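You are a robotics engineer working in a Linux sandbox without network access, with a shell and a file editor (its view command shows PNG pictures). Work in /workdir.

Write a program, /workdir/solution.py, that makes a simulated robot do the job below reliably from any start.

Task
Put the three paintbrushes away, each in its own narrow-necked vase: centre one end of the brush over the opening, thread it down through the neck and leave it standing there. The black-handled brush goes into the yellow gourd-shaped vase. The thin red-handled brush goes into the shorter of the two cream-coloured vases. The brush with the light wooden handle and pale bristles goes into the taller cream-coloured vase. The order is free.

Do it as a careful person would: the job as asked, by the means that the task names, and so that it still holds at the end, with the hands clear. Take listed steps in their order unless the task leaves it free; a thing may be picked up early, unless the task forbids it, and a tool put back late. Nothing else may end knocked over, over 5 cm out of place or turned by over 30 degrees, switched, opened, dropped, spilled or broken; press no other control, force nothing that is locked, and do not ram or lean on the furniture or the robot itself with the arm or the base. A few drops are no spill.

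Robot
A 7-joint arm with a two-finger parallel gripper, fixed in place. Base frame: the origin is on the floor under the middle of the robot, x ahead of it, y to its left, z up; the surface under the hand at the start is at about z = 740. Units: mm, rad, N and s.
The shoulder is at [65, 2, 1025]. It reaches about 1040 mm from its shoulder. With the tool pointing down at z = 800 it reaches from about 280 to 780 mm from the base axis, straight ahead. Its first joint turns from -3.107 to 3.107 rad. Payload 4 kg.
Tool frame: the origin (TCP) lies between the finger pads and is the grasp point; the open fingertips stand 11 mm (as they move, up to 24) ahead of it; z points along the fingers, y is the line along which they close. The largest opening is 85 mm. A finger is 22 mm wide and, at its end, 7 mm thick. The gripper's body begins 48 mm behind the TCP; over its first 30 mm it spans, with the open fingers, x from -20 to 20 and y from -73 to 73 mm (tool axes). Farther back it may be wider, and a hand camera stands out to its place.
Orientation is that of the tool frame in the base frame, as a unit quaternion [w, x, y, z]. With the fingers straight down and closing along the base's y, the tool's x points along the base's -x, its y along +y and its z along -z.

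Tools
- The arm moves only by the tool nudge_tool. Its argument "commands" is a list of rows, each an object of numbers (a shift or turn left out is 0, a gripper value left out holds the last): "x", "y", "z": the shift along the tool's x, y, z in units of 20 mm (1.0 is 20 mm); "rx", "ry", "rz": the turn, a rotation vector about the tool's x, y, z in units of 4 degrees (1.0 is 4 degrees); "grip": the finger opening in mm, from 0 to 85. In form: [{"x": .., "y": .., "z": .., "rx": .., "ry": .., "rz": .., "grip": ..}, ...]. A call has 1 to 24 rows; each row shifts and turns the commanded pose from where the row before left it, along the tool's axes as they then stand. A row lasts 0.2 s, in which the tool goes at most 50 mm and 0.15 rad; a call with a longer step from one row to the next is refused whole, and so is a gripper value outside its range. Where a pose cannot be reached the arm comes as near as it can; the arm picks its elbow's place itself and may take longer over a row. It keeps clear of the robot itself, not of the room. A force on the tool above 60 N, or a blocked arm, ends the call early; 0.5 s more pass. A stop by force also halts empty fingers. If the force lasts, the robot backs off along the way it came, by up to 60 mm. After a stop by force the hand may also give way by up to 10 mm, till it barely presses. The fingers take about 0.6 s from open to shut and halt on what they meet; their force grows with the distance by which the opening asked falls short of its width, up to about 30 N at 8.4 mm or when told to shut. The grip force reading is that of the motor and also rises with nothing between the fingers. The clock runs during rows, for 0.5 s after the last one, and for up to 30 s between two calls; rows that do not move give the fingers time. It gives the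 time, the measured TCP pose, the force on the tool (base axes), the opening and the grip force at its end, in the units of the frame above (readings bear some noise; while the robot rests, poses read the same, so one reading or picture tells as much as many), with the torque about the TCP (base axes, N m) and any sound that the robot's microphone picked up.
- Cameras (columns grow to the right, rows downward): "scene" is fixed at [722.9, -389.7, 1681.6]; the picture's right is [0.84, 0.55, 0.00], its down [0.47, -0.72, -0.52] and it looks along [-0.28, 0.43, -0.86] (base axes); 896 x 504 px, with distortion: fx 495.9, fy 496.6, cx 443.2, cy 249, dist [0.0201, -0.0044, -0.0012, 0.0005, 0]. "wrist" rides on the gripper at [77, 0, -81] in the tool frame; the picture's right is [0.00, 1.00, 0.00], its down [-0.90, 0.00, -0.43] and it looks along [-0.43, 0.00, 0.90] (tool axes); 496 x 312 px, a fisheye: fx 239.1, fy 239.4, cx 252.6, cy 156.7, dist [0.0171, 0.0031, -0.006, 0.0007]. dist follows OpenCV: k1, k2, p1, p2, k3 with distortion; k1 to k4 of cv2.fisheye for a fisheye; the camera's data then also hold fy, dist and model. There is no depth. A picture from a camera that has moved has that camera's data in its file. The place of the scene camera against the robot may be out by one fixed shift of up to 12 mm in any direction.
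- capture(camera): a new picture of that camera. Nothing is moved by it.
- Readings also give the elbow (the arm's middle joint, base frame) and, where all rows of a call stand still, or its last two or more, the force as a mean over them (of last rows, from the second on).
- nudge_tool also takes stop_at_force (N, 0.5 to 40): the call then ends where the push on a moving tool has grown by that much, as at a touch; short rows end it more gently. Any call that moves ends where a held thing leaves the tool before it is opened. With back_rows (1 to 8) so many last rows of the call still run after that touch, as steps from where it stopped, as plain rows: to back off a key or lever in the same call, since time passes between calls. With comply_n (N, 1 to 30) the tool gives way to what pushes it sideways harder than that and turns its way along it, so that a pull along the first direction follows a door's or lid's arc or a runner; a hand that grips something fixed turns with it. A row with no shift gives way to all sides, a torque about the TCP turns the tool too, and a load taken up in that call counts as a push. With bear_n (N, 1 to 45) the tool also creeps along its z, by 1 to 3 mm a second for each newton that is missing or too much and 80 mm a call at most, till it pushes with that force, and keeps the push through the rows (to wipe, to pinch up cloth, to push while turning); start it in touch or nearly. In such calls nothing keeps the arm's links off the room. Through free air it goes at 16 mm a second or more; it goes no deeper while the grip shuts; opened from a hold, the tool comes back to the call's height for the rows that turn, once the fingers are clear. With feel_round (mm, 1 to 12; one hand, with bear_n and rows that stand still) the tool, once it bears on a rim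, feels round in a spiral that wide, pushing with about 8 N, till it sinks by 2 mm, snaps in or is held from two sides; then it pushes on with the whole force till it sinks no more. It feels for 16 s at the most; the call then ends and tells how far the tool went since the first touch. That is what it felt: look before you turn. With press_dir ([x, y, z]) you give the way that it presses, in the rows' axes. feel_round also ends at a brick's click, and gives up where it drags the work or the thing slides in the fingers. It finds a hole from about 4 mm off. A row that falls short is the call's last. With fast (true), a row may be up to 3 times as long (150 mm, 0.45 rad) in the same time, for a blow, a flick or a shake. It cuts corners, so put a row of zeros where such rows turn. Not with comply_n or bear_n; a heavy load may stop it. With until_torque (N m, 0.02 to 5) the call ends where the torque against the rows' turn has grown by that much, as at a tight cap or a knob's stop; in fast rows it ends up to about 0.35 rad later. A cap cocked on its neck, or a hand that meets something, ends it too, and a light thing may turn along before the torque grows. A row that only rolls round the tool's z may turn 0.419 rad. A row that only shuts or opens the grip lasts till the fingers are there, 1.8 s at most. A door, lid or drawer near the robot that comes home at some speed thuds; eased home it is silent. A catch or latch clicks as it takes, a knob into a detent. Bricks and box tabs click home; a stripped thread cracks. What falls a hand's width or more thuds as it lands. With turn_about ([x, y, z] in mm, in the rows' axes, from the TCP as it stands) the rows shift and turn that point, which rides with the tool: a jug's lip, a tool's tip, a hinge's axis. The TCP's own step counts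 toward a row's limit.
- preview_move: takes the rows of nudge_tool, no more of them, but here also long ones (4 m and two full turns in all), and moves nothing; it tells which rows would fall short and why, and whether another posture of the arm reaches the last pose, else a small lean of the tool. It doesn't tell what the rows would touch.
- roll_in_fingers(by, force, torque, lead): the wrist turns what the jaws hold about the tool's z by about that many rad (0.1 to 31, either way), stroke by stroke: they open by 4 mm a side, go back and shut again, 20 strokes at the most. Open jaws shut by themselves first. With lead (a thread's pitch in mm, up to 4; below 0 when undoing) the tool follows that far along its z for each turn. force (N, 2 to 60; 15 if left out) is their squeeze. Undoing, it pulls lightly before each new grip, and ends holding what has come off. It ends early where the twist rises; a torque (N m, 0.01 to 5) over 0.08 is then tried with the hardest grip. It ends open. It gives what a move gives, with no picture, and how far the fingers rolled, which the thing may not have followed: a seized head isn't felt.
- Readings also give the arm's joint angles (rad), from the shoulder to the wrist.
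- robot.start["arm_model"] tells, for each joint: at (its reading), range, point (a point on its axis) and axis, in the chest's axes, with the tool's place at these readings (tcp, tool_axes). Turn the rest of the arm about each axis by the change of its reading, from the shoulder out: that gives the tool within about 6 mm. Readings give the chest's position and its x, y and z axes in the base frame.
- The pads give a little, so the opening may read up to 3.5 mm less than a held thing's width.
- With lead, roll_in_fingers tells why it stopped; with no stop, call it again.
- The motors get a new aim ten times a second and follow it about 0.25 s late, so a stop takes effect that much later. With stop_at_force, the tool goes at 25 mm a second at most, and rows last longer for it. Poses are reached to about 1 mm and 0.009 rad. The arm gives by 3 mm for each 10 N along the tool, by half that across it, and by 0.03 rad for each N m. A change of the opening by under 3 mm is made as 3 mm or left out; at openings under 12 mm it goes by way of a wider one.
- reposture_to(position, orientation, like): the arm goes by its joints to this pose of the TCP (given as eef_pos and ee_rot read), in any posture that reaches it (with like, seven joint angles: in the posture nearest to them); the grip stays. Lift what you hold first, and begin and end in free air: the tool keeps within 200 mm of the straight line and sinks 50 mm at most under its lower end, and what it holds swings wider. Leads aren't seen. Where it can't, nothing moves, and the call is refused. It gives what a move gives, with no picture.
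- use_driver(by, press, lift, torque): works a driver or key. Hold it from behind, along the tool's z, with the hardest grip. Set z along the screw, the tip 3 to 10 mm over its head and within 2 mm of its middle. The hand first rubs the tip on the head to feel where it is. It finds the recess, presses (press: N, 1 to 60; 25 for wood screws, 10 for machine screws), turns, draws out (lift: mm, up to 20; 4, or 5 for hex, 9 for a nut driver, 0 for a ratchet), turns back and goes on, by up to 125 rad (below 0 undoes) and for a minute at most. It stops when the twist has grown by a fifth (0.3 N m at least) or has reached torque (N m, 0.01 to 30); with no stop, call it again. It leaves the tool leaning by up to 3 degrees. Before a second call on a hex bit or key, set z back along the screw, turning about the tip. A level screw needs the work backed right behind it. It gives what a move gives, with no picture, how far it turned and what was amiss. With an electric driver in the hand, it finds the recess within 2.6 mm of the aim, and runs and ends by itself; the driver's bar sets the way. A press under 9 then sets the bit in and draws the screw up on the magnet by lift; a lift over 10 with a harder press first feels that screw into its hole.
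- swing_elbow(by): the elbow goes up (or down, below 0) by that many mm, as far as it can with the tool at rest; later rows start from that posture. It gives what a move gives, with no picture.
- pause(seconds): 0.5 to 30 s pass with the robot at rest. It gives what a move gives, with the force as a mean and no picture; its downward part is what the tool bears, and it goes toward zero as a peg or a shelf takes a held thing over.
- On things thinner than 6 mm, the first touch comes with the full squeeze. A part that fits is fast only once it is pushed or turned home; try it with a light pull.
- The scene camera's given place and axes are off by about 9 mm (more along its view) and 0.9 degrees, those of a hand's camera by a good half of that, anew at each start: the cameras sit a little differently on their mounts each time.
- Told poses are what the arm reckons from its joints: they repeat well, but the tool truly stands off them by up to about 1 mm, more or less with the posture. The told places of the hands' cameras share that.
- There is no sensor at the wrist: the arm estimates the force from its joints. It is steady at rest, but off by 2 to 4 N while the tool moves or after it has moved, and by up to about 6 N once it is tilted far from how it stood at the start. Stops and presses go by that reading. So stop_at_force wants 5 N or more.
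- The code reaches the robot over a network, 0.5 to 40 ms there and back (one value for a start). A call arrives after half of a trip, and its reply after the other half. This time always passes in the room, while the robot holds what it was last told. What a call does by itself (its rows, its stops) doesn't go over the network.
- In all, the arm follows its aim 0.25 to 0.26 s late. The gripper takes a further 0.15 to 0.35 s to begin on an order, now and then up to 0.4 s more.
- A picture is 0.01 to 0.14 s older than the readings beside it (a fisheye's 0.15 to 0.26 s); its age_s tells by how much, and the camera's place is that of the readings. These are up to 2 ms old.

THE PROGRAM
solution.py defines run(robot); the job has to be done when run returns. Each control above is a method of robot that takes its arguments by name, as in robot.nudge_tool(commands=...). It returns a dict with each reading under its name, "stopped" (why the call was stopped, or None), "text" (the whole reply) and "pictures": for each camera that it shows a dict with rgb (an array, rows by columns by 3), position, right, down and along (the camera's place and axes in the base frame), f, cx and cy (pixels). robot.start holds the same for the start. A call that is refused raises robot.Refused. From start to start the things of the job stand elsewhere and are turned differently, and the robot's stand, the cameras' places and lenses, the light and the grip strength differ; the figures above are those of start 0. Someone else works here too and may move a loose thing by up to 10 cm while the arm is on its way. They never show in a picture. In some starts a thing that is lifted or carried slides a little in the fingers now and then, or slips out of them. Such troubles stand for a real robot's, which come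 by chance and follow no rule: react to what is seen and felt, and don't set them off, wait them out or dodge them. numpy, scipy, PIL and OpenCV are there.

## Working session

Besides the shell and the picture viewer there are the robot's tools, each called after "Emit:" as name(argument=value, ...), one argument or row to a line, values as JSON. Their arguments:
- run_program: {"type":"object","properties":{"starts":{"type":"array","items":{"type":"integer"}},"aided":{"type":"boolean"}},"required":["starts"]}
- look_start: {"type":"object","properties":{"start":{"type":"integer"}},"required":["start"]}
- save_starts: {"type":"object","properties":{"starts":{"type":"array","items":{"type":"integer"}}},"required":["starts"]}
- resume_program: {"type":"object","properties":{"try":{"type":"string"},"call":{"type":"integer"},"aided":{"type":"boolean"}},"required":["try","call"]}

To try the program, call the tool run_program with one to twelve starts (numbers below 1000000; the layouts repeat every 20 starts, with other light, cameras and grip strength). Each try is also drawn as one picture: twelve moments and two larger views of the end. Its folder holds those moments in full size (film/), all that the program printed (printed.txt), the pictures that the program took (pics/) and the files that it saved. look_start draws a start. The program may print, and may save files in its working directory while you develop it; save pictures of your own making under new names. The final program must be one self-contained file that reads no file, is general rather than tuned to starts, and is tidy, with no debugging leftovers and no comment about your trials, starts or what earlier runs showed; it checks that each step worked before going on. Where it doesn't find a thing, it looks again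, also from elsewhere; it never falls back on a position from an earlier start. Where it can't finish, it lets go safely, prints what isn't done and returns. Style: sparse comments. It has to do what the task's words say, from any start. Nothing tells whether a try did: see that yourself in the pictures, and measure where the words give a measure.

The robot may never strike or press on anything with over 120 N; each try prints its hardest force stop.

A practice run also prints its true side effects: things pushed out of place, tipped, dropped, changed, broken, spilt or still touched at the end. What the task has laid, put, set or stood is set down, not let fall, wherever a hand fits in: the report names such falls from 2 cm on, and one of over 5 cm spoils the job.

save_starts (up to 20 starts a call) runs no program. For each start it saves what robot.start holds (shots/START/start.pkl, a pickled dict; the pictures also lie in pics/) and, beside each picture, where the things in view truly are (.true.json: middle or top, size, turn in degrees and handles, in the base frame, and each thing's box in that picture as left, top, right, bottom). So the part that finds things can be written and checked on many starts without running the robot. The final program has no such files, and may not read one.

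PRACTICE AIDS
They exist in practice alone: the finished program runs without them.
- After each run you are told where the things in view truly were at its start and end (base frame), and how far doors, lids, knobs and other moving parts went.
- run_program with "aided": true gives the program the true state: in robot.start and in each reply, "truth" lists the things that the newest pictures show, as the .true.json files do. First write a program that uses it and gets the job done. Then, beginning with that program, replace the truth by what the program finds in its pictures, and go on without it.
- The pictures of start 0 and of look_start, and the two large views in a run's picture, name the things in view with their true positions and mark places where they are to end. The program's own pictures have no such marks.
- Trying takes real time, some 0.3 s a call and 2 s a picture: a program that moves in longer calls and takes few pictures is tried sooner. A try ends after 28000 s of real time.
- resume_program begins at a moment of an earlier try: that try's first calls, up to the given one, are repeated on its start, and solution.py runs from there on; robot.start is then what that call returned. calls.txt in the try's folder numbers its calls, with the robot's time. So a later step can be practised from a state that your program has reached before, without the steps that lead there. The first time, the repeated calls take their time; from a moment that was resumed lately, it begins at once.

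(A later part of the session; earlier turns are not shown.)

Emit:
run_program(
  starts=[20,21,22,23,24,25,26,27,28,29],
  aided=true,
)

```text
start 20: the program ran to its end; ended at 332 s after 222 calls; force stops 0; side effects: none; picture: runs/007_start20/film.png
truly, at the start (base frame, mm): black engobe brush middle [479.0, 369.0, 746.0], turned 70.0 degrees; gourd vase middle [633.0, 104.0, 815.0], turned -32.0 degrees; slatted pine stand middle [2077.0, -815.0, 617.0], turned -90.0 degrees; art brush middle [693.0, -97.0, 744.0], turned 43.0 degrees; bone-dry bud vase middle [528.0, -152.0, 797.0], turned 154.0 degrees; slip brush middle [566.0, 394.0, 746.0], turned 85.0 degrees; oatmeal glazed vase middle [663.0, 259.0, 815.0], turned 86.0 degrees
truly, at the end (base frame, mm): black engobe brush middle [631.0, 108.0, 840.0], turned 139.0 degrees; gourd vase middle [633.0, 104.0, 815.0], turned -32.0 degrees; slatted pine stand middle [2077.0, -815.0, 617.0], turned -90.0 degrees; art brush middle [531.0, -143.0, 859.0], turned 70.0 degrees; bone-dry bud vase middle [528.0, -152.0, 797.0], turned 154.0 degrees; slip brush middle [663.0, 250.0, 846.0], turned -90.0 degrees; oatmeal glazed vase middle [663.0, 259.0, 815.0], turned 86.0 degrees; wire scoring tool middle [673.0, 409.0, 746.0], turned -86.0 degrees

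start 21: the program ran to its end; ended at 343 s after 247 calls; force stops 0; side effects: none; picture: runs/007_start21/film.png
truly, at the start (base frame, mm): black engobe brush middle [455.0, 180.0, 746.0], turned 3.0 degrees; gourd vase middle [705.0, -5.0, 815.0], turned -154.0 degrees; slatted pine stand middle [2027.0, -815.0, 617.0], turned -90.0 degrees; art brush middle [488.0, 40.0, 744.0], turned 45.0 degrees; bone-dry bud vase middle [388.0, -152.0, 797.0], turned 88.0 degrees; slip brush middle [486.0, 576.0, 746.0], turned 127.0 degrees; oatmeal glazed vase middle [707.0, 274.0, 815.0], turned -145.0 degrees
truly, at the end (base frame, mm): black engobe brush middle [706.0, -1.0, 841.0], turned 71.0 degrees; gourd vase middle [705.0, -5.0, 815.0], turned -154.0 degrees; art brush middle [360.0, -88.0, 744.0], turned -137.0 degrees; bone-dry bud vase middle [384.0, -165.0, 797.0], turned 90.0 degrees; slip brush middle [561.0, 288.0, 746.0], turned -60.0 degrees; oatmeal glazed vase middle [792.0, 236.0, 815.0], turned -144.0 degrees; wire scoring tool middle [623.0, 409.0, 746.0], turned -86.0 degrees
239 wooden brush: the hand cannot get over the tall cream vase
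239 wooden brush: the hand cannot get over the tall cream vase
269 wooden brush: the hand cannot get over the tall cream vase
269 wooden brush: the hand cannot get over the tall cream vase
295 wooden brush: the hand cannot get over the tall cream vase

start 22: the program ran to its end; ended at 239 s after 165 calls; force stops 0; side effects: none; picture: runs/007_start22/film.png
truly, at the start (base frame, mm): black engobe brush middle [473.0, 279.0, 746.0], turned -168.0 degrees; gourd vase middle [566.0, 181.0, 815.0], turned -46.0 degrees; slatted pine stand middle [2027.0, -865.0, 617.0], turned -90.0 degrees; art brush middle [341.0, -98.0, 744.0], turned -86.0 degrees; bone-dry bud vase middle [642.0, -209.0, 797.0], turned 121.0 degrees; slip brush middle [496.0, 449.0, 746.0], turned -128.0 degrees; oatmeal glazed vase middle [518.0, 66.0, 815.0], turned 172.0 degrees; wire scoring tool middle [623.0, 359.0, 746.0], turned -86.0 degrees
truly, at the end (base frame, mm): black engobe brush middle [562.0, 185.0, 840.0], turned 141.0 degrees; gourd vase middle [566.0, 181.0, 815.0], turned -46.0 degrees; art brush middle [653.0, -208.0, 858.0], turned -13.0 degrees; bone-dry bud vase middle [642.0, -209.0, 797.0], turned 121.0 degrees; slip brush middle [512.0, 73.0, 846.0], turned 145.0 degrees; oatmeal glazed vase middle [518.0, 66.0, 815.0], turned 172.0 degrees; wire scoring tool middle [623.0, 359.0, 746.0], turned -86.0 degrees

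start 23: the program ran to its end; ended at 301 s after 214 calls; force stops 0; side effects: none; picture: runs/007_start23/film.png
truly, at the start (base frame, mm): black engobe brush middle [424.0, 97.0, 746.0], turned 166.0 degrees; gourd vase middle [633.0, 26.0, 815.0], turned 32.0 degrees; slatted pine stand middle [1977.0, -815.0, 617.0], turned -90.0 degrees; art brush middle [428.0, -67.0, 744.0], turned -70.0 degrees; bone-dry bud vase middle [613.0, -174.0, 797.0], turned 134.0 degrees; slip brush middle [453.0, 272.0, 746.0], turned 124.0 degrees; oatmeal glazed vase middle [590.0, 195.0, 815.0], turned 152.0 degrees
truly, at the end (base frame, mm): black engobe brush middle [629.0, 23.0, 840.0], turned -133.0 degrees; gourd vase middle [633.0, 26.0, 815.0], turned 32.0 degrees; art brush middle [613.0, -163.0, 855.0], turned 89.0 degrees; bone-dry bud vase middle [613.0, -174.0, 797.0], turned 134.0 degrees; slip brush middle [591.0, 185.0, 846.0], turned -80.0 degrees; oatmeal glazed vase middle [590.0, 195.0, 815.0], turned 152.0 degrees; wire scoring tool middle [573.0, 409.0, 746.0], turned -86.0 degrees; slip jar middle [829.0, 33.0, 806.0], turned -92.0 degrees
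62 red brush: it does not show between the fingers

start 24: the program ran to its end; ended at 241 s after 164 calls; force stops 0; side effects: none; picture: runs/007_start24/film.png
truly, at the start (base frame, mm): black engobe brush middle [467.0, 80.0, 746.0], turned -90.0 degrees; gourd vase middle [562.0, 54.0, 815.0], turned 19.0 degrees; slatted pine stand middle [2027.0, -815.0, 617.0], turned -90.0 degrees; art brush middle [509.0, -72.0, 744.0], turned -12.0 degrees; bone-dry bud vase middle [691.0, -124.0, 798.0], turned -156.0 degrees; slip brush middle [461.0, 355.0, 746.0], turned -29.0 degrees; oatmeal glazed vase middle [692.0, 193.0, 815.0], turned -55.0 degrees
truly, at the end (base frame, mm): black engobe brush middle [558.0, 56.0, 840.0], turned 174.0 degrees; gourd vase middle [562.0, 54.0, 815.0], turned 19.0 degrees; art brush middle [699.0, -131.0, 859.0], turned -28.0 degrees; bone-dry bud vase middle [691.0, -124.0, 798.0], turned -156.0 degrees; slip brush middle [685.0, 200.0, 846.0], turned 145.0 degrees; oatmeal glazed vase middle [692.0, 193.0, 815.0], turned -55.0 degrees; wire scoring tool middle [623.0, 409.0, 746.0], turned -86.0 degrees

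start 25: the program ran to its end; ended at 327 s after 280 calls; force stops 0; side effects: none; picture: runs/007_start25/film.png
truly, at the start (base frame, mm): black engobe brush middle [497.0, 166.0, 746.0], turned -124.0 degrees; gourd vase middle [657.0, 80.0, 815.0], turned 144.0 degrees; slatted pine stand middle [2027.0, -765.0, 617.0], turned -90.0 degrees; art brush middle [514.0, -28.0, 744.0], turned 57.0 degrees; bone-dry bud vase middle [700.0, -134.0, 798.0], turned -171.0 degrees; slip brush middle [483.0, 554.0, 746.0], turned 163.0 degrees; oatmeal glazed vase middle [598.0, 323.0, 815.0], turned -99.0 degrees
truly, at the end (base frame, mm): black engobe brush middle [654.0, 84.0, 840.0], turned 145.0 degrees; gourd vase middle [657.0, 80.0, 815.0], turned 144.0 degrees; art brush middle [704.0, -126.0, 855.0], turned 61.0 degrees; bone-dry bud vase middle [700.0, -134.0, 798.0], turned -171.0 degrees; slip brush middle [600.0, 314.0, 846.0], turned -85.0 degrees; oatmeal glazed vase middle [598.0, 323.0, 815.0], turned -99.0 degrees; wire scoring tool middle [623.0, 459.0, 746.0], turned -86.0 degrees
114 red brush: it could not be lined up

start 26: the program ran to its end; ended at 331 s after 254 calls; force stops 0; side effects: none; picture: runs/007_start26/film.png
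truly, at the start (base frame, mm): black engobe brush middle [612.0, 45.0, 746.0], turned 171.0 degrees; gourd vase middle [613.0, 163.0, 815.0], turned 13.0 degrees; slatted pine stand middle [2027.0, -815.0, 617.0], turned -90.0 degrees; art brush middle [644.0, -63.0, 744.0], turned 10.0 degrees; bone-dry bud vase middle [474.0, -178.0, 797.0], turned -160.0 degrees; slip brush middle [537.0, 581.0, 746.0], turned -70.0 degrees; oatmeal glazed vase middle [650.0, 270.0, 815.0], turned -90.0 degrees
truly, at the end (base frame, mm): black engobe brush middle [613.0, 159.0, 840.0], turned -93.0 degrees; gourd vase middle [613.0, 163.0, 815.0], turned 13.0 degrees; slatted pine stand middle [2027.0, -815.0, 617.0], turned -90.0 degrees; art brush middle [481.0, -171.0, 855.0], turned 48.0 degrees; bone-dry bud vase middle [474.0, -178.0, 797.0], turned -160.0 degrees; slip brush middle [642.0, 276.0, 846.0], turned 143.0 degrees; oatmeal glazed vase middle [650.0, 270.0, 815.0], turned -90.0 degrees; wire scoring tool middle [623.0, 409.0, 746.0], turned -86.0 degrees
64 red brush: it slipped out of the fingers

start 27: the program ran to its end; ended at 276 s after 193 calls; force stops 0; side effects: none; picture: runs/007_start27/film.png
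truly, at the start (base frame, mm): black engobe brush middle [450.0, 271.0, 746.0], turned 84.0 degrees; gourd vase middle [533.0, 235.0, 815.0], turned -133.0 degrees; slatted pine stand middle [2027.0, -765.0, 617.0], turned -90.0 degrees; art brush middle [483.0, 47.0, 744.0], turned 12.0 degrees; bone-dry bud vase middle [459.0, -93.0, 797.0], turned 158.0 degrees; slip brush middle [416.0, 543.0, 746.0], turned 82.0 degrees; oatmeal glazed vase middle [663.0, 152.0, 815.0], turned 16.0 degrees
truly, at the end (base frame, mm): black engobe brush middle [536.0, 232.0, 840.0], turned -56.0 degrees; gourd vase middle [533.0, 235.0, 815.0], turned -133.0 degrees; slatted pine stand middle [2027.0, -765.0, 617.0], turned -90.0 degrees; art brush middle [452.0, -84.0, 858.0], turned 141.0 degrees; bone-dry bud vase middle [459.0, -93.0, 797.0], turned 158.0 degrees; slip brush middle [659.0, 144.0, 846.0], turned -114.0 degrees; oatmeal glazed vase middle [663.0, 152.0, 815.0], turned 16.0 degrees; wire scoring tool middle [623.0, 459.0, 746.0], turned -86.0 degrees

start 28: the program ran to its end; ended at 420 s after 311 calls; force stops 0; side effects: none; picture: runs/007_start28/film.png
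truly, at the start (base frame, mm): black engobe brush middle [433.0, 39.0, 746.0], turned -138.0 degrees; gourd vase middle [590.0, -31.0, 815.0], turned 61.0 degrees; slatted pine stand middle [2027.0, -865.0, 617.0], turned -90.0 degrees; art brush middle [677.0, -194.0, 744.0], turned 122.0 degrees; bone-dry bud vase middle [549.0, -224.0, 797.0], turned 65.0 degrees; slip brush middle [550.0, 184.0, 746.0], turned -82.0 degrees; oatmeal glazed vase middle [442.0, 199.0, 815.0], turned -171.0 degrees
truly, at the end (base frame, mm): black engobe brush middle [592.0, -35.0, 840.0], turned -83.0 degrees; gourd vase middle [590.0, -31.0, 815.0], turned 61.0 degrees; slatted pine stand middle [2027.0, -865.0, 617.0], turned -90.0 degrees; art brush middle [556.0, -218.0, 855.0], turned 39.0 degrees; bone-dry bud vase middle [549.0, -224.0, 797.0], turned 65.0 degrees; slip brush middle [492.0, 232.0, 746.0], turned -78.0 degrees; oatmeal glazed vase middle [442.0, 199.0, 815.0], turned -171.0 degrees; wire scoring tool middle [623.0, 359.0, 746.0], turned -86.0 degrees
61 wooden brush: it does not show between the fingers
73 wooden brush: the hand cannot get at it
81 wooden brush: the hand cannot get at it
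88 wooden brush: the hand cannot get at it
97 wooden brush: the hand cannot get at it
105 wooden brush: the hand cannot get at it
113 wooden brush: the hand cannot get at it
120 wooden brush: the hand cannot get at it
323 wooden brush: the hand cannot get at it
331 wooden brush: the hand cannot get at it
339 wooden brush: the hand cannot get at it
347 wooden brush: the hand cannot get at it
354 wooden brush: the hand cannot get at it
362 wooden brush: the hand cannot get at it
370 wooden brush: the hand cannot get at it
377 wooden brush: the hand cannot get at it
420 Not done: the wooden brush is not in the tall cream vase.

start 29: the program ran to its end; ended at 230 s after 161 calls; force stops 0; side effects: none; picture: runs/007_start29/film.png
truly, at the start (base frame, mm): black engobe brush middle [354.0, 1.0, 746.0], turned -78.0 degrees; gourd vase middle [656.0, 90.0, 815.0], turned 105.0 degrees; slatted pine stand middle [2027.0, -865.0, 617.0], turned -90.0 degrees; art brush middle [421.0, -217.0, 744.0], turned 33.0 degrees; bone-dry bud vase middle [589.0, -138.0, 797.0], turned 89.0 degrees; slip brush middle [487.0, 265.0, 746.0], turned 109.0 degrees; oatmeal glazed vase middle [538.0, 49.0, 815.0], turned -91.0 degrees
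truly, at the end (base frame, mm): black engobe brush middle [653.0, 94.0, 840.0], turned 139.0 degrees; gourd vase middle [656.0, 90.0, 815.0], turned 105.0 degrees; art brush middle [590.0, -128.0, 855.0], turned 80.0 degrees; bone-dry bud vase middle [589.0, -138.0, 797.0], turned 89.0 degrees; slip brush middle [533.0, 40.0, 846.0], turned -113.0 degrees; oatmeal glazed vase middle [538.0, 49.0, 815.0], turned -91.0 degrees; wire scoring tool middle [623.0, 359.0, 746.0], turned -86.0 degrees
```

```bash
cd /workdir/dev; wc -l p_*.py dbg.py; cat build.sh; cat p_head.py p_plan.py p_arm.py p_view.py
```

```text
   74 p_arm.py
  109 p_brush.py
   66 p_head.py
   60 p_hold.py
  322 p_job.py
  142 p_plan.py
  179 p_vase.py
   55 p_view.py
   76 dbg.py
 1083 total
#!/bin/bash
cd /workdir/dev
cat p_head.py p_plan.py p_arm.py p_view.py p_vase.py p_brush.py p_hold.py p_job.py > all.py
if [ "$1" = final ]; then cp all.py ../solution.py; else cat all.py dbg.py > ../solution.py; fi
python -m py_compile ../solution.py && wc -l all.py
"""Put three paintbrushes, handle first, into their vases."""
from collections import namedtuple

import cv2
import numpy as np
from scipy.interpolate import PchipInterpolator
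from scipy.optimize import least_squares
from scipy.spatial.transform import Rotation as Rot

TABLE = 739.0
UP = np.array([0.0, 0.0, 1.0])
CORNER, SIZE = np.array([200.0, -360.0]), np.array([640.0, 1080.0])

# Vase outlines as (height, radius) pairs.
VASES = {
    "gourd vase": dict(yellow=True, lip=15.5, throat=(136, 11.2), outline=[
        (0, 21.5), (15, 34.3), (35, 37.7), (55, 32.6), (68, 27.8), (82, 34.6), (98, 35.6), (118, 26), (135, 16.3), (152, 17.4)]),
    "short cream vase": dict(yellow=False, lip=16, throat=(93, 10.6), outline=[
        (0, 24), (20, 32), (38, 37.5), (60, 31), (80, 20), (98, 16.8), (117, 19.6)]),
    "tall cream vase": dict(yellow=False, lip=21.7, throat=(130, 17), outline=[
        (0, 28), (25, 35.6), (50, 43), (80, 39.7), (110, 26.6), (130, 23), (152, 25)]),
}
CAMERA = np.array([77.0, 0.0, -81.0])
# Places to look from, as (x, y, yaw of the hand).
STATIONS = [(470, -90, 1.6), (470, 180, 1.6), (470, 450, 1.6), (560, 420, 0), (560, 170, 0), (560, -80, 0),
            (600, -140, -1.4), (580, 160, -1.2)]
OTHER_STATIONS = [(660, -180, -0.8), (660, 60, -0.6), (660, 300, -0.4), (520, 560, 0.8), (380, 330, 0.8),
                  (380, 60, 0.4), (380, -180, 0)]
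SWEEP = (70, 40, 10, -20)
MOUNT_SPREAD = np.array([4, 4, 5, 0.008, 0.008, 0.008])
# Brush parts from the handle's tip on, as (end, half width, tone against the table's); mark is the most telling part.
BRUSHES = {
    "red brush": dict(vase="short cream vase", grip=132, width=9.2, taper=(1.3, 4.5), mark=1, least=0.25, parts=[
        (50, 2.5, (-0.03, 0.33, 0.08)), (165, 4.2, (0.02, 0.46, 0.12)),
        (196, 3, (-0.03, -0.09, -0.09)), (225, 2.5, (0.17, 0.02, 0.12))]),
    "wooden brush": dict(vase="tall cream vase", grip=158, width=18, taper=(2.3, 6), mark=3, least=0.25, parts=[
        (70, 3.7, (0.3, 0.02, 0.13)), (143, 5.5, (0.33, 0.02, 0.16)),
        (172, 8.5, (0.2, -0.115, -0.12)), (200, 9, (0.53, -0.13, 0.01))]),
    "black brush": dict(vase="gourd vase", grip=152, width=12, taper=(2, 5.3), mark=3, least=0.25, parts=[
        (60, 3, (-0.2, -0.02, -0.03)), (100, 4.5, (-0.1, 0, 0.02)), (134, 5, (-0.06, 0.04, 0.09)),
        (163, 6, (0.11, -0.11, -0.11)), (190, 6, (-0.22, 0, -0.05))]),
}


# Distance from the handle's tip, camera toward the bristles (1) or the tip (-1), and the tool's lean.
Grasp = namedtuple("Grasp", "along side lean")


class Setback(Exception):
    """A step did not work out."""


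def heading(angle):
    return np.array([np.cos(angle), np.sin(angle), 0.0])


def tool_axes(yaw, lean):
    """Fingers down, camera side toward yaw; a positive lean lowers the camera side."""
    x = heading(yaw) * np.cos(lean) - UP * np.sin(lean)
    z = -UP * np.cos(lean) - heading(yaw) * np.sin(lean)
    return np.column_stack([x, np.cross(z, x), z])


def turn_between(a, b):
    return Rot.from_matrix(a.T @ b).as_rotvec()


def hand_spheres():
    paired = [(6, 23, 15, 9), (-6, 23, 15, 9), (0, 25, 2, 14), (0, 33, -22, 20), (0, 41, -45, 22),
              (0, 49, -70, 22), (0, 20, -80, 30), (62, 24, -160, 27), (-38, 8, -109, 24)]
    single = [(85, 0, -107, 22), (60, 0, -122, 12)] + [(0, 0, z, 41) for z in range(-125, -260, -30)]
    return np.array(paired + [(x, -y, z, r) for x, y, z, r in paired] + single, float)


class Planner:
    """Kinematics, and clearance of the arm from what stands on the table."""

    def __init__(self, start):
        model = start["arm_model"]
        chest, axes = np.array(start["chest position"]), np.array(start["chest axes"])
        self.home, self.limits = np.array(model["at"]), np.array(model["range"])
        self.points = np.array(model["point"]) @ axes + chest
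        self.axes = np.array(model["axis"]) @ axes
        self.axes /= np.linalg.norm(self.axes, axis=1, keepdims=True)
        self.tcp = np.array(model["tcp"]) @ axes + chest
        self.tool = Rot.from_matrix((np.array(model["tool_axes"]) @ axes).T).as_matrix()
        self.cross = np.array([np.cross(np.eye(3), a) for a in self.axes])
        self.hand = hand_spheres()
        self.load = np.zeros((0, 4))
        self.obstacles = {}
        self.rng = np.random.default_rng(0)

    def forward(self, q):
        q = np.atleast_2d(q) - self.home
        R, t = np.tile(np.eye(3), (len(q), 1, 1)), np.zeros((len(q), 3))
        points, axes = np.empty((2, len(q), 7, 3))
        for j, K in enumerate(self.cross):
            points[:, j], axes[:, j] = R @ self.points[j] + t, R @ self.axes[j]
            a = q[:, j, None, None]
            R = R @ (np.eye(3) + np.sin(a) * K + (1 - np.cos(a)) * (K @ K))
            t = points[:, j] - R @ self.points[j]
        return R @ self.tcp + t, R @ self.tool, points, axes

    def inverse(self, p, R, q, steps=30, margin=0.1):
        q = np.array(np.atleast_2d(q), float)
        for _ in range(steps):
            at, axes_at, points, axes = self.forward(q)
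            D = R @ axes_at.transpose(0, 2, 1)
            error = np.hstack([(p - at) / 400, Rot.from_matrix(D).as_rotvec()])
            J = np.concatenate([np.cross(axes, at[:, None] - points) / 400, axes], 2)
            dq = (J @ np.linalg.solve(J.transpose(0, 2, 1) @ J + 1e-3 * np.eye(6), error[..., None]))[..., 0]
            dq /= np.maximum(1, 2 * np.abs(dq).max(1, keepdims=True))
            q = np.clip(q + dq, self.limits[:, 0] + margin, self.limits[:, 1] - margin)
        return q, np.linalg.norm(error, axis=1) < 2e-3

    def gap(self, centres, radii, ignore=None):
        """Least distance of sets of spheres from the vases and from the clutter at the far side."""
        height = centres[..., 2] - TABLE
        far = np.stack([765 - centres[..., 0], height - 160])
        gap = np.where(far.max(0) > 0, np.linalg.norm(np.maximum(far, 0), axis=0), far.max(0))
        for name, (xy, outline) in self.obstacles.items():
            if name != ignore:
                out = np.linalg.norm(centres[..., :2] - xy, axis=-1)[..., None] - outline[:, 1]
                gap = np.minimum(gap, np.hypot(np.maximum(out, 0), height[..., None] - outline[:, 0]).min(-1))
        return (gap - radii).min(-1)

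    def hand_gap(self, p, R, ignore=None):
        spheres = np.vstack([self.hand, self.load])
        return self.gap(p[..., None, :] + spheres[:, :3] @ np.swapaxes(R, -1, -2), spheres[:, 3], ignore)

    def arm_gap(self, q):
        points = self.forward(q)[2]
        t = np.linspace(0, 1, 7)[:, None]
        centres = np.concatenate([points[:, a, None] * (1 - t) + points[:, b, None] * t for a, b in ((1, 3), (3, 5))], 1)
        return np.minimum(self.gap(centres, 55), centres[..., 2].min(1) - TABLE - 90)

    def postures(self, paths, now):
        """Postures that carry the tool along whole paths of poses: (cost, path index, first posture)."""
        seeds = []
        for path in paths:
            p = path[0][0]
            turn = np.arctan2(p[1], p[0] - self.points[0, 0])
            seeds.append(now)
            for swing, roll, bend in np.ndindex(3, 3, 2):
                seeds.append([turn + 0.4 * (swing - 1), 0.6, 0.7 * (swing - 1), 1.5, 2.0 * (roll - 1), 2 * bend - 1, 0])
        q = np.array(seeds, float)
        index = np.repeat(np.arange(len(paths)), len(q) // len(paths))
        first, cost = None, np.zeros(len(q))
        for k in range(len(paths[0])):
            p = np.array([path[k][0] for path in paths])[index]
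            R = np.array([path[k][1] for path in paths])[index]
            if k == 0:
                q = self.inverse(p, R, q, 12, -10)[0]
                q = (q + np.pi) % (2 * np.pi) - np.pi
            before = q
            q, ok = self.inverse(p, R, q, 12, 0.15 if k == 0 else 0.0)
            slack = np.minimum(q - self.limits[:, 0], self.limits[:, 1] - q).min(1)
            ok &= (slack > 0.1) & (q[:, 3] > 0.3)
            if k == 0:
                first = q
            else:
                ok &= np.abs(q - before).max(1) < 0.7
                cost += np.abs(q - before).max(1)
            ok[ok] = self.arm_gap(q[ok]) > 15 if ok.any() else []
            weak = 4 * np.maximum(0.4 - slack, 0) + 2 * np.maximum(0.6 - q[:, 3], 0) + 2 * np.maximum(0.4 - np.abs(q[:, 5]), 0)
            cost += (weak + 0.5 * np.abs(q[:, 2]) + 0.5 * np.maximum(np.abs(q[:, 0]) - 1.5, 0)) * 3 / len(paths[0])
            q, first, cost, index = q[ok], first[ok], cost[ok], index[ok]
            if not len(q):
                return []
        travel = np.abs(first - now)
        cost += 0.5 * travel.max(1) + 0.1 * travel.sum(1)
        return [(cost[i], index[i], first[i]) for i in np.argsort(cost)]

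    def route(self, start, goal):
        """Joint-space waypoints that keep the hand and its load clear, or None."""
        ends = self.forward([start, goal])
        need = min(20, self.hand_gap(ends[0], ends[1]).min() - 2)
        floor = min(TABLE + 170, self.lowest(ends[0], ends[1]).min() - 10)

        def clear(a, b):
            q = np.linspace(a, b, int(np.abs(b - a).max() / 0.04) + 2)
            p, R = self.forward(q)[:2]
            return (self.lowest(p, R).min() > floor and np.hypot(*(p[:, :2] - self.points[0, :2]).T).min() > 130
                    and self.hand_gap(p, R).min() > need and self.arm_gap(q).min() > 5)

        if clear(start, goal):
            return [goal]
        for spread in (0.2, 0.4, 0.8):
            share = self.rng.uniform(0.2, 0.8, (80, 1))
            vias = start + share * (goal - start) + self.rng.normal(0, spread, (80, 7))
            vias = np.clip(vias, self.limits[:, 0] + 0.15, self.limits[:, 1] - 0.15)
            for via in sorted(vias, key=lambda v: np.linalg.norm(v - start) + np.linalg.norm(goal - v)):
                if clear(start, via) and clear(via, goal):
                    return [via, goal]
        return None

    def lowest(self, p, R):
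        spheres = np.vstack([self.hand, self.load])
        return p[..., 2] + (R[..., 2, :] @ spheres[:, :3].T - spheres[:, 3]).min(-1)

    def legs(self, a, b):
        """Cut a joint move into pieces in which the tool goes nearly straight."""
        p = self.forward(np.linspace(a, b, 15))[0]
        bow = np.linalg.norm(p - np.linspace(p[0], p[-1], 15), axis=1).max()
        if bow < 130 and p[:, 2].min() > min(p[0, 2], p[-1, 2]) - 30:
            return [b]
        return self.legs(a, (a + b) / 2) + self.legs((a + b) / 2, b)


class Arm:
    """Moves of the real arm, each checked against the readings."""

    def __init__(self, robot):
        self.robot = robot
        self.plan = Planner(robot.start)
        self.holding = False
        self.note(robot.start)

    def note(self, reply):
        w, x, y, z = reply["ee_rot"]
        self.p, self.R = np.array(reply["eef_pos"], float), Rot.from_quat([x, y, z, w]).as_matrix()
        self.q, self.width = np.array(reply["joint angles"], float), reply["gripper_width"]
        if self.holding and self.width < 3:
            self.holding = False
            raise Setback("it slipped out of the fingers")
        return not reply["stopped"]

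    def rest(self, seconds=0.5):
        self.note(self.robot.pause(seconds=seconds))

    def grip(self, width):
        self.note(self.robot.nudge_tool(commands=[dict(grip=float(width))]))

    def line(self, p, R=None, step=25.0, **options):
        """Go straight to a pose, by at most step mm a row."""
        turn = np.zeros(3) if R is None else turn_between(self.R, R)
        count = int(max(np.linalg.norm(p - self.p) / step, np.linalg.norm(turn) / 0.1)) + 1
        rows = []
        for i in range(count):
            shift = (p - self.p) @ self.R @ Rot.from_rotvec(turn * i / count).as_matrix() / count / 20
            rows.append(dict(zip(("x", "y", "z", "rx", "ry", "rz"), map(float, [*shift, *np.degrees(turn) / count / 4]))))
        for i in range(0, count, 24):
            if not self.note(self.robot.nudge_tool(commands=rows[i:i + 24], **options)):
                return False
        return np.linalg.norm(p - self.p) < 6

    def lower(self, p, step, force):
        """Go down to p or till the tool meets something twice at one height; true if it got there."""
        met = None
        for _ in range(4):
            if self.line(p, step=step, stop_at_force=force):
                return True
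            if met is not None and met - self.p[2] < 2:
                break
            met = self.p[2]
            self.line(self.p + 3 * UP)
        return False

    def travel(self, q):
        route = self.plan.route(self.q, q)
        if route is None:
            return False
        for waypoint in route:
            for leg in self.plan.legs(self.q, waypoint):
                p, R = self.plan.forward(leg)[:2]
                x, y, z, w = Rot.from_matrix(R[0]).as_quat().tolist()
                try:
                    reply = self.robot.reposture_to(position=p[0].tolist(), orientation=[w, x, y, z], like=leg.tolist())
                except self.robot.Refused:
                    return False
                if not self.note(reply):
                    return False
        return True

    def enter(self, paths):
        """Travel to the start of the handiest of these paths; gives its index, or None."""
        if paths:
            for _, index, q in self.plan.postures(paths, self.q)[:8]:
                if self.travel(q):
                    return index
        return None


def sample(image, uv):
    uv = uv.astype(np.float32)
    flat = uv.reshape(-1, uv.shape[-2], 2)
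    return cv2.remap(image, flat, None, cv2.INTER_LINEAR).reshape(uv.shape[:-1] + image.shape[2:])


class View:
    """One picture of the wrist camera; mount corrects the camera's given place (mm) and axes (rad)."""

    def __init__(self, picture, p, R, width, mount, held=()):
        self.p, self.R, self.width, self.mount = p, R, width, mount
        self.given = np.array(picture["position"], float)
        self.given_axes = Rot.from_matrix(np.column_stack([picture[k] for k in ("right", "down", "along")])).as_matrix()
        self.focal, self.centre = np.array([picture["f"], picture["fy"]]), np.array([picture["cx"], picture["cy"]])
        self.lens = np.array(picture["dist"])
        self.lab = cv2.cvtColor(picture["rgb"].astype(np.float32) / 255, cv2.COLOR_RGB2Lab)
        self.lab[..., 1:] = cv2.GaussianBlur(self.lab[..., 1:], (0, 0), 0.8)
        self.free = self.unhidden(picture["rgb"].shape[:2], held)

    @property
    def eye(self):
        return self.given + self.given_axes @ self.mount[:3]

    def project(self, points):
        X = (points - self.eye) @ (self.given_axes @ Rot.from_rotvec(self.mount[3:]).as_matrix())
        radius = np.hypot(X[..., 0], X[..., 1]) + 1e-9
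        angle = np.minimum(np.arctan2(radius, X[..., 2]), 1.4)
        bent = angle * np.polyval([*self.lens[3::-1], 1], angle ** 2)
        return X[..., :2] * (bent / radius)[..., None] * self.focal + self.centre

    def unhidden(self, shape, held):
        """Mask of the pixels that the fingers, what they hold and the lens hood leave free."""
        free = np.zeros(shape, np.uint8)
        cv2.circle(free, tuple(int(c) for c in self.centre), int(1.08 * self.focal[0]), 1, -1)
        free[:2], free[-2:], free[:, :2], free[:, -2:] = 0, 0, 0, 0
        half, back = self.width / 2, 13 * (self.width / 85) ** 2.5
        pad = [(x, half + y, z - back) for x in (-12, 12) for y, z in ((0, 25), (9, 25), (16, 12), (0, -16), (16, -16))]
        links = [(x, y, z) for x in (-20, 20) for y, z in ((half + 2, -14 - back), (half + 30, -14 - back), (76, -60), (12, -60))]
        for side in (1, -1):
            for corners in (pad, links):
                uv = self.project(self.p + (np.array(corners) * [1, side, 1]) @ self.R.T)
                cv2.fillConvexPoly(free, cv2.convexHull(np.round(uv).astype(np.int32)), 0)
        for *centre, radius in held:
            centre = self.p + self.R @ centre
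            size = self.focal[0] * (radius + 1) / np.linalg.norm(centre - self.eye)
            cv2.circle(free, tuple(int(round(c)) for c in self.project(centre)), int(size + 1), 0, -1)
        return free.astype(np.float32)

    def plan_view(self, corner, size, height, cell):
        """The picture laid out on a level plane (rows along x), and where that is valid."""
        x, y = np.meshgrid(*(corner[i] + cell * np.arange(int(size[i] / cell) + 1) for i in (0, 1)), indexing="ij")
        uv = self.project(np.stack([x, y, np.full_like(x, TABLE + height, float)], -1))
        return sample(self.lab, uv), sample(self.free, uv) > 0.99
```

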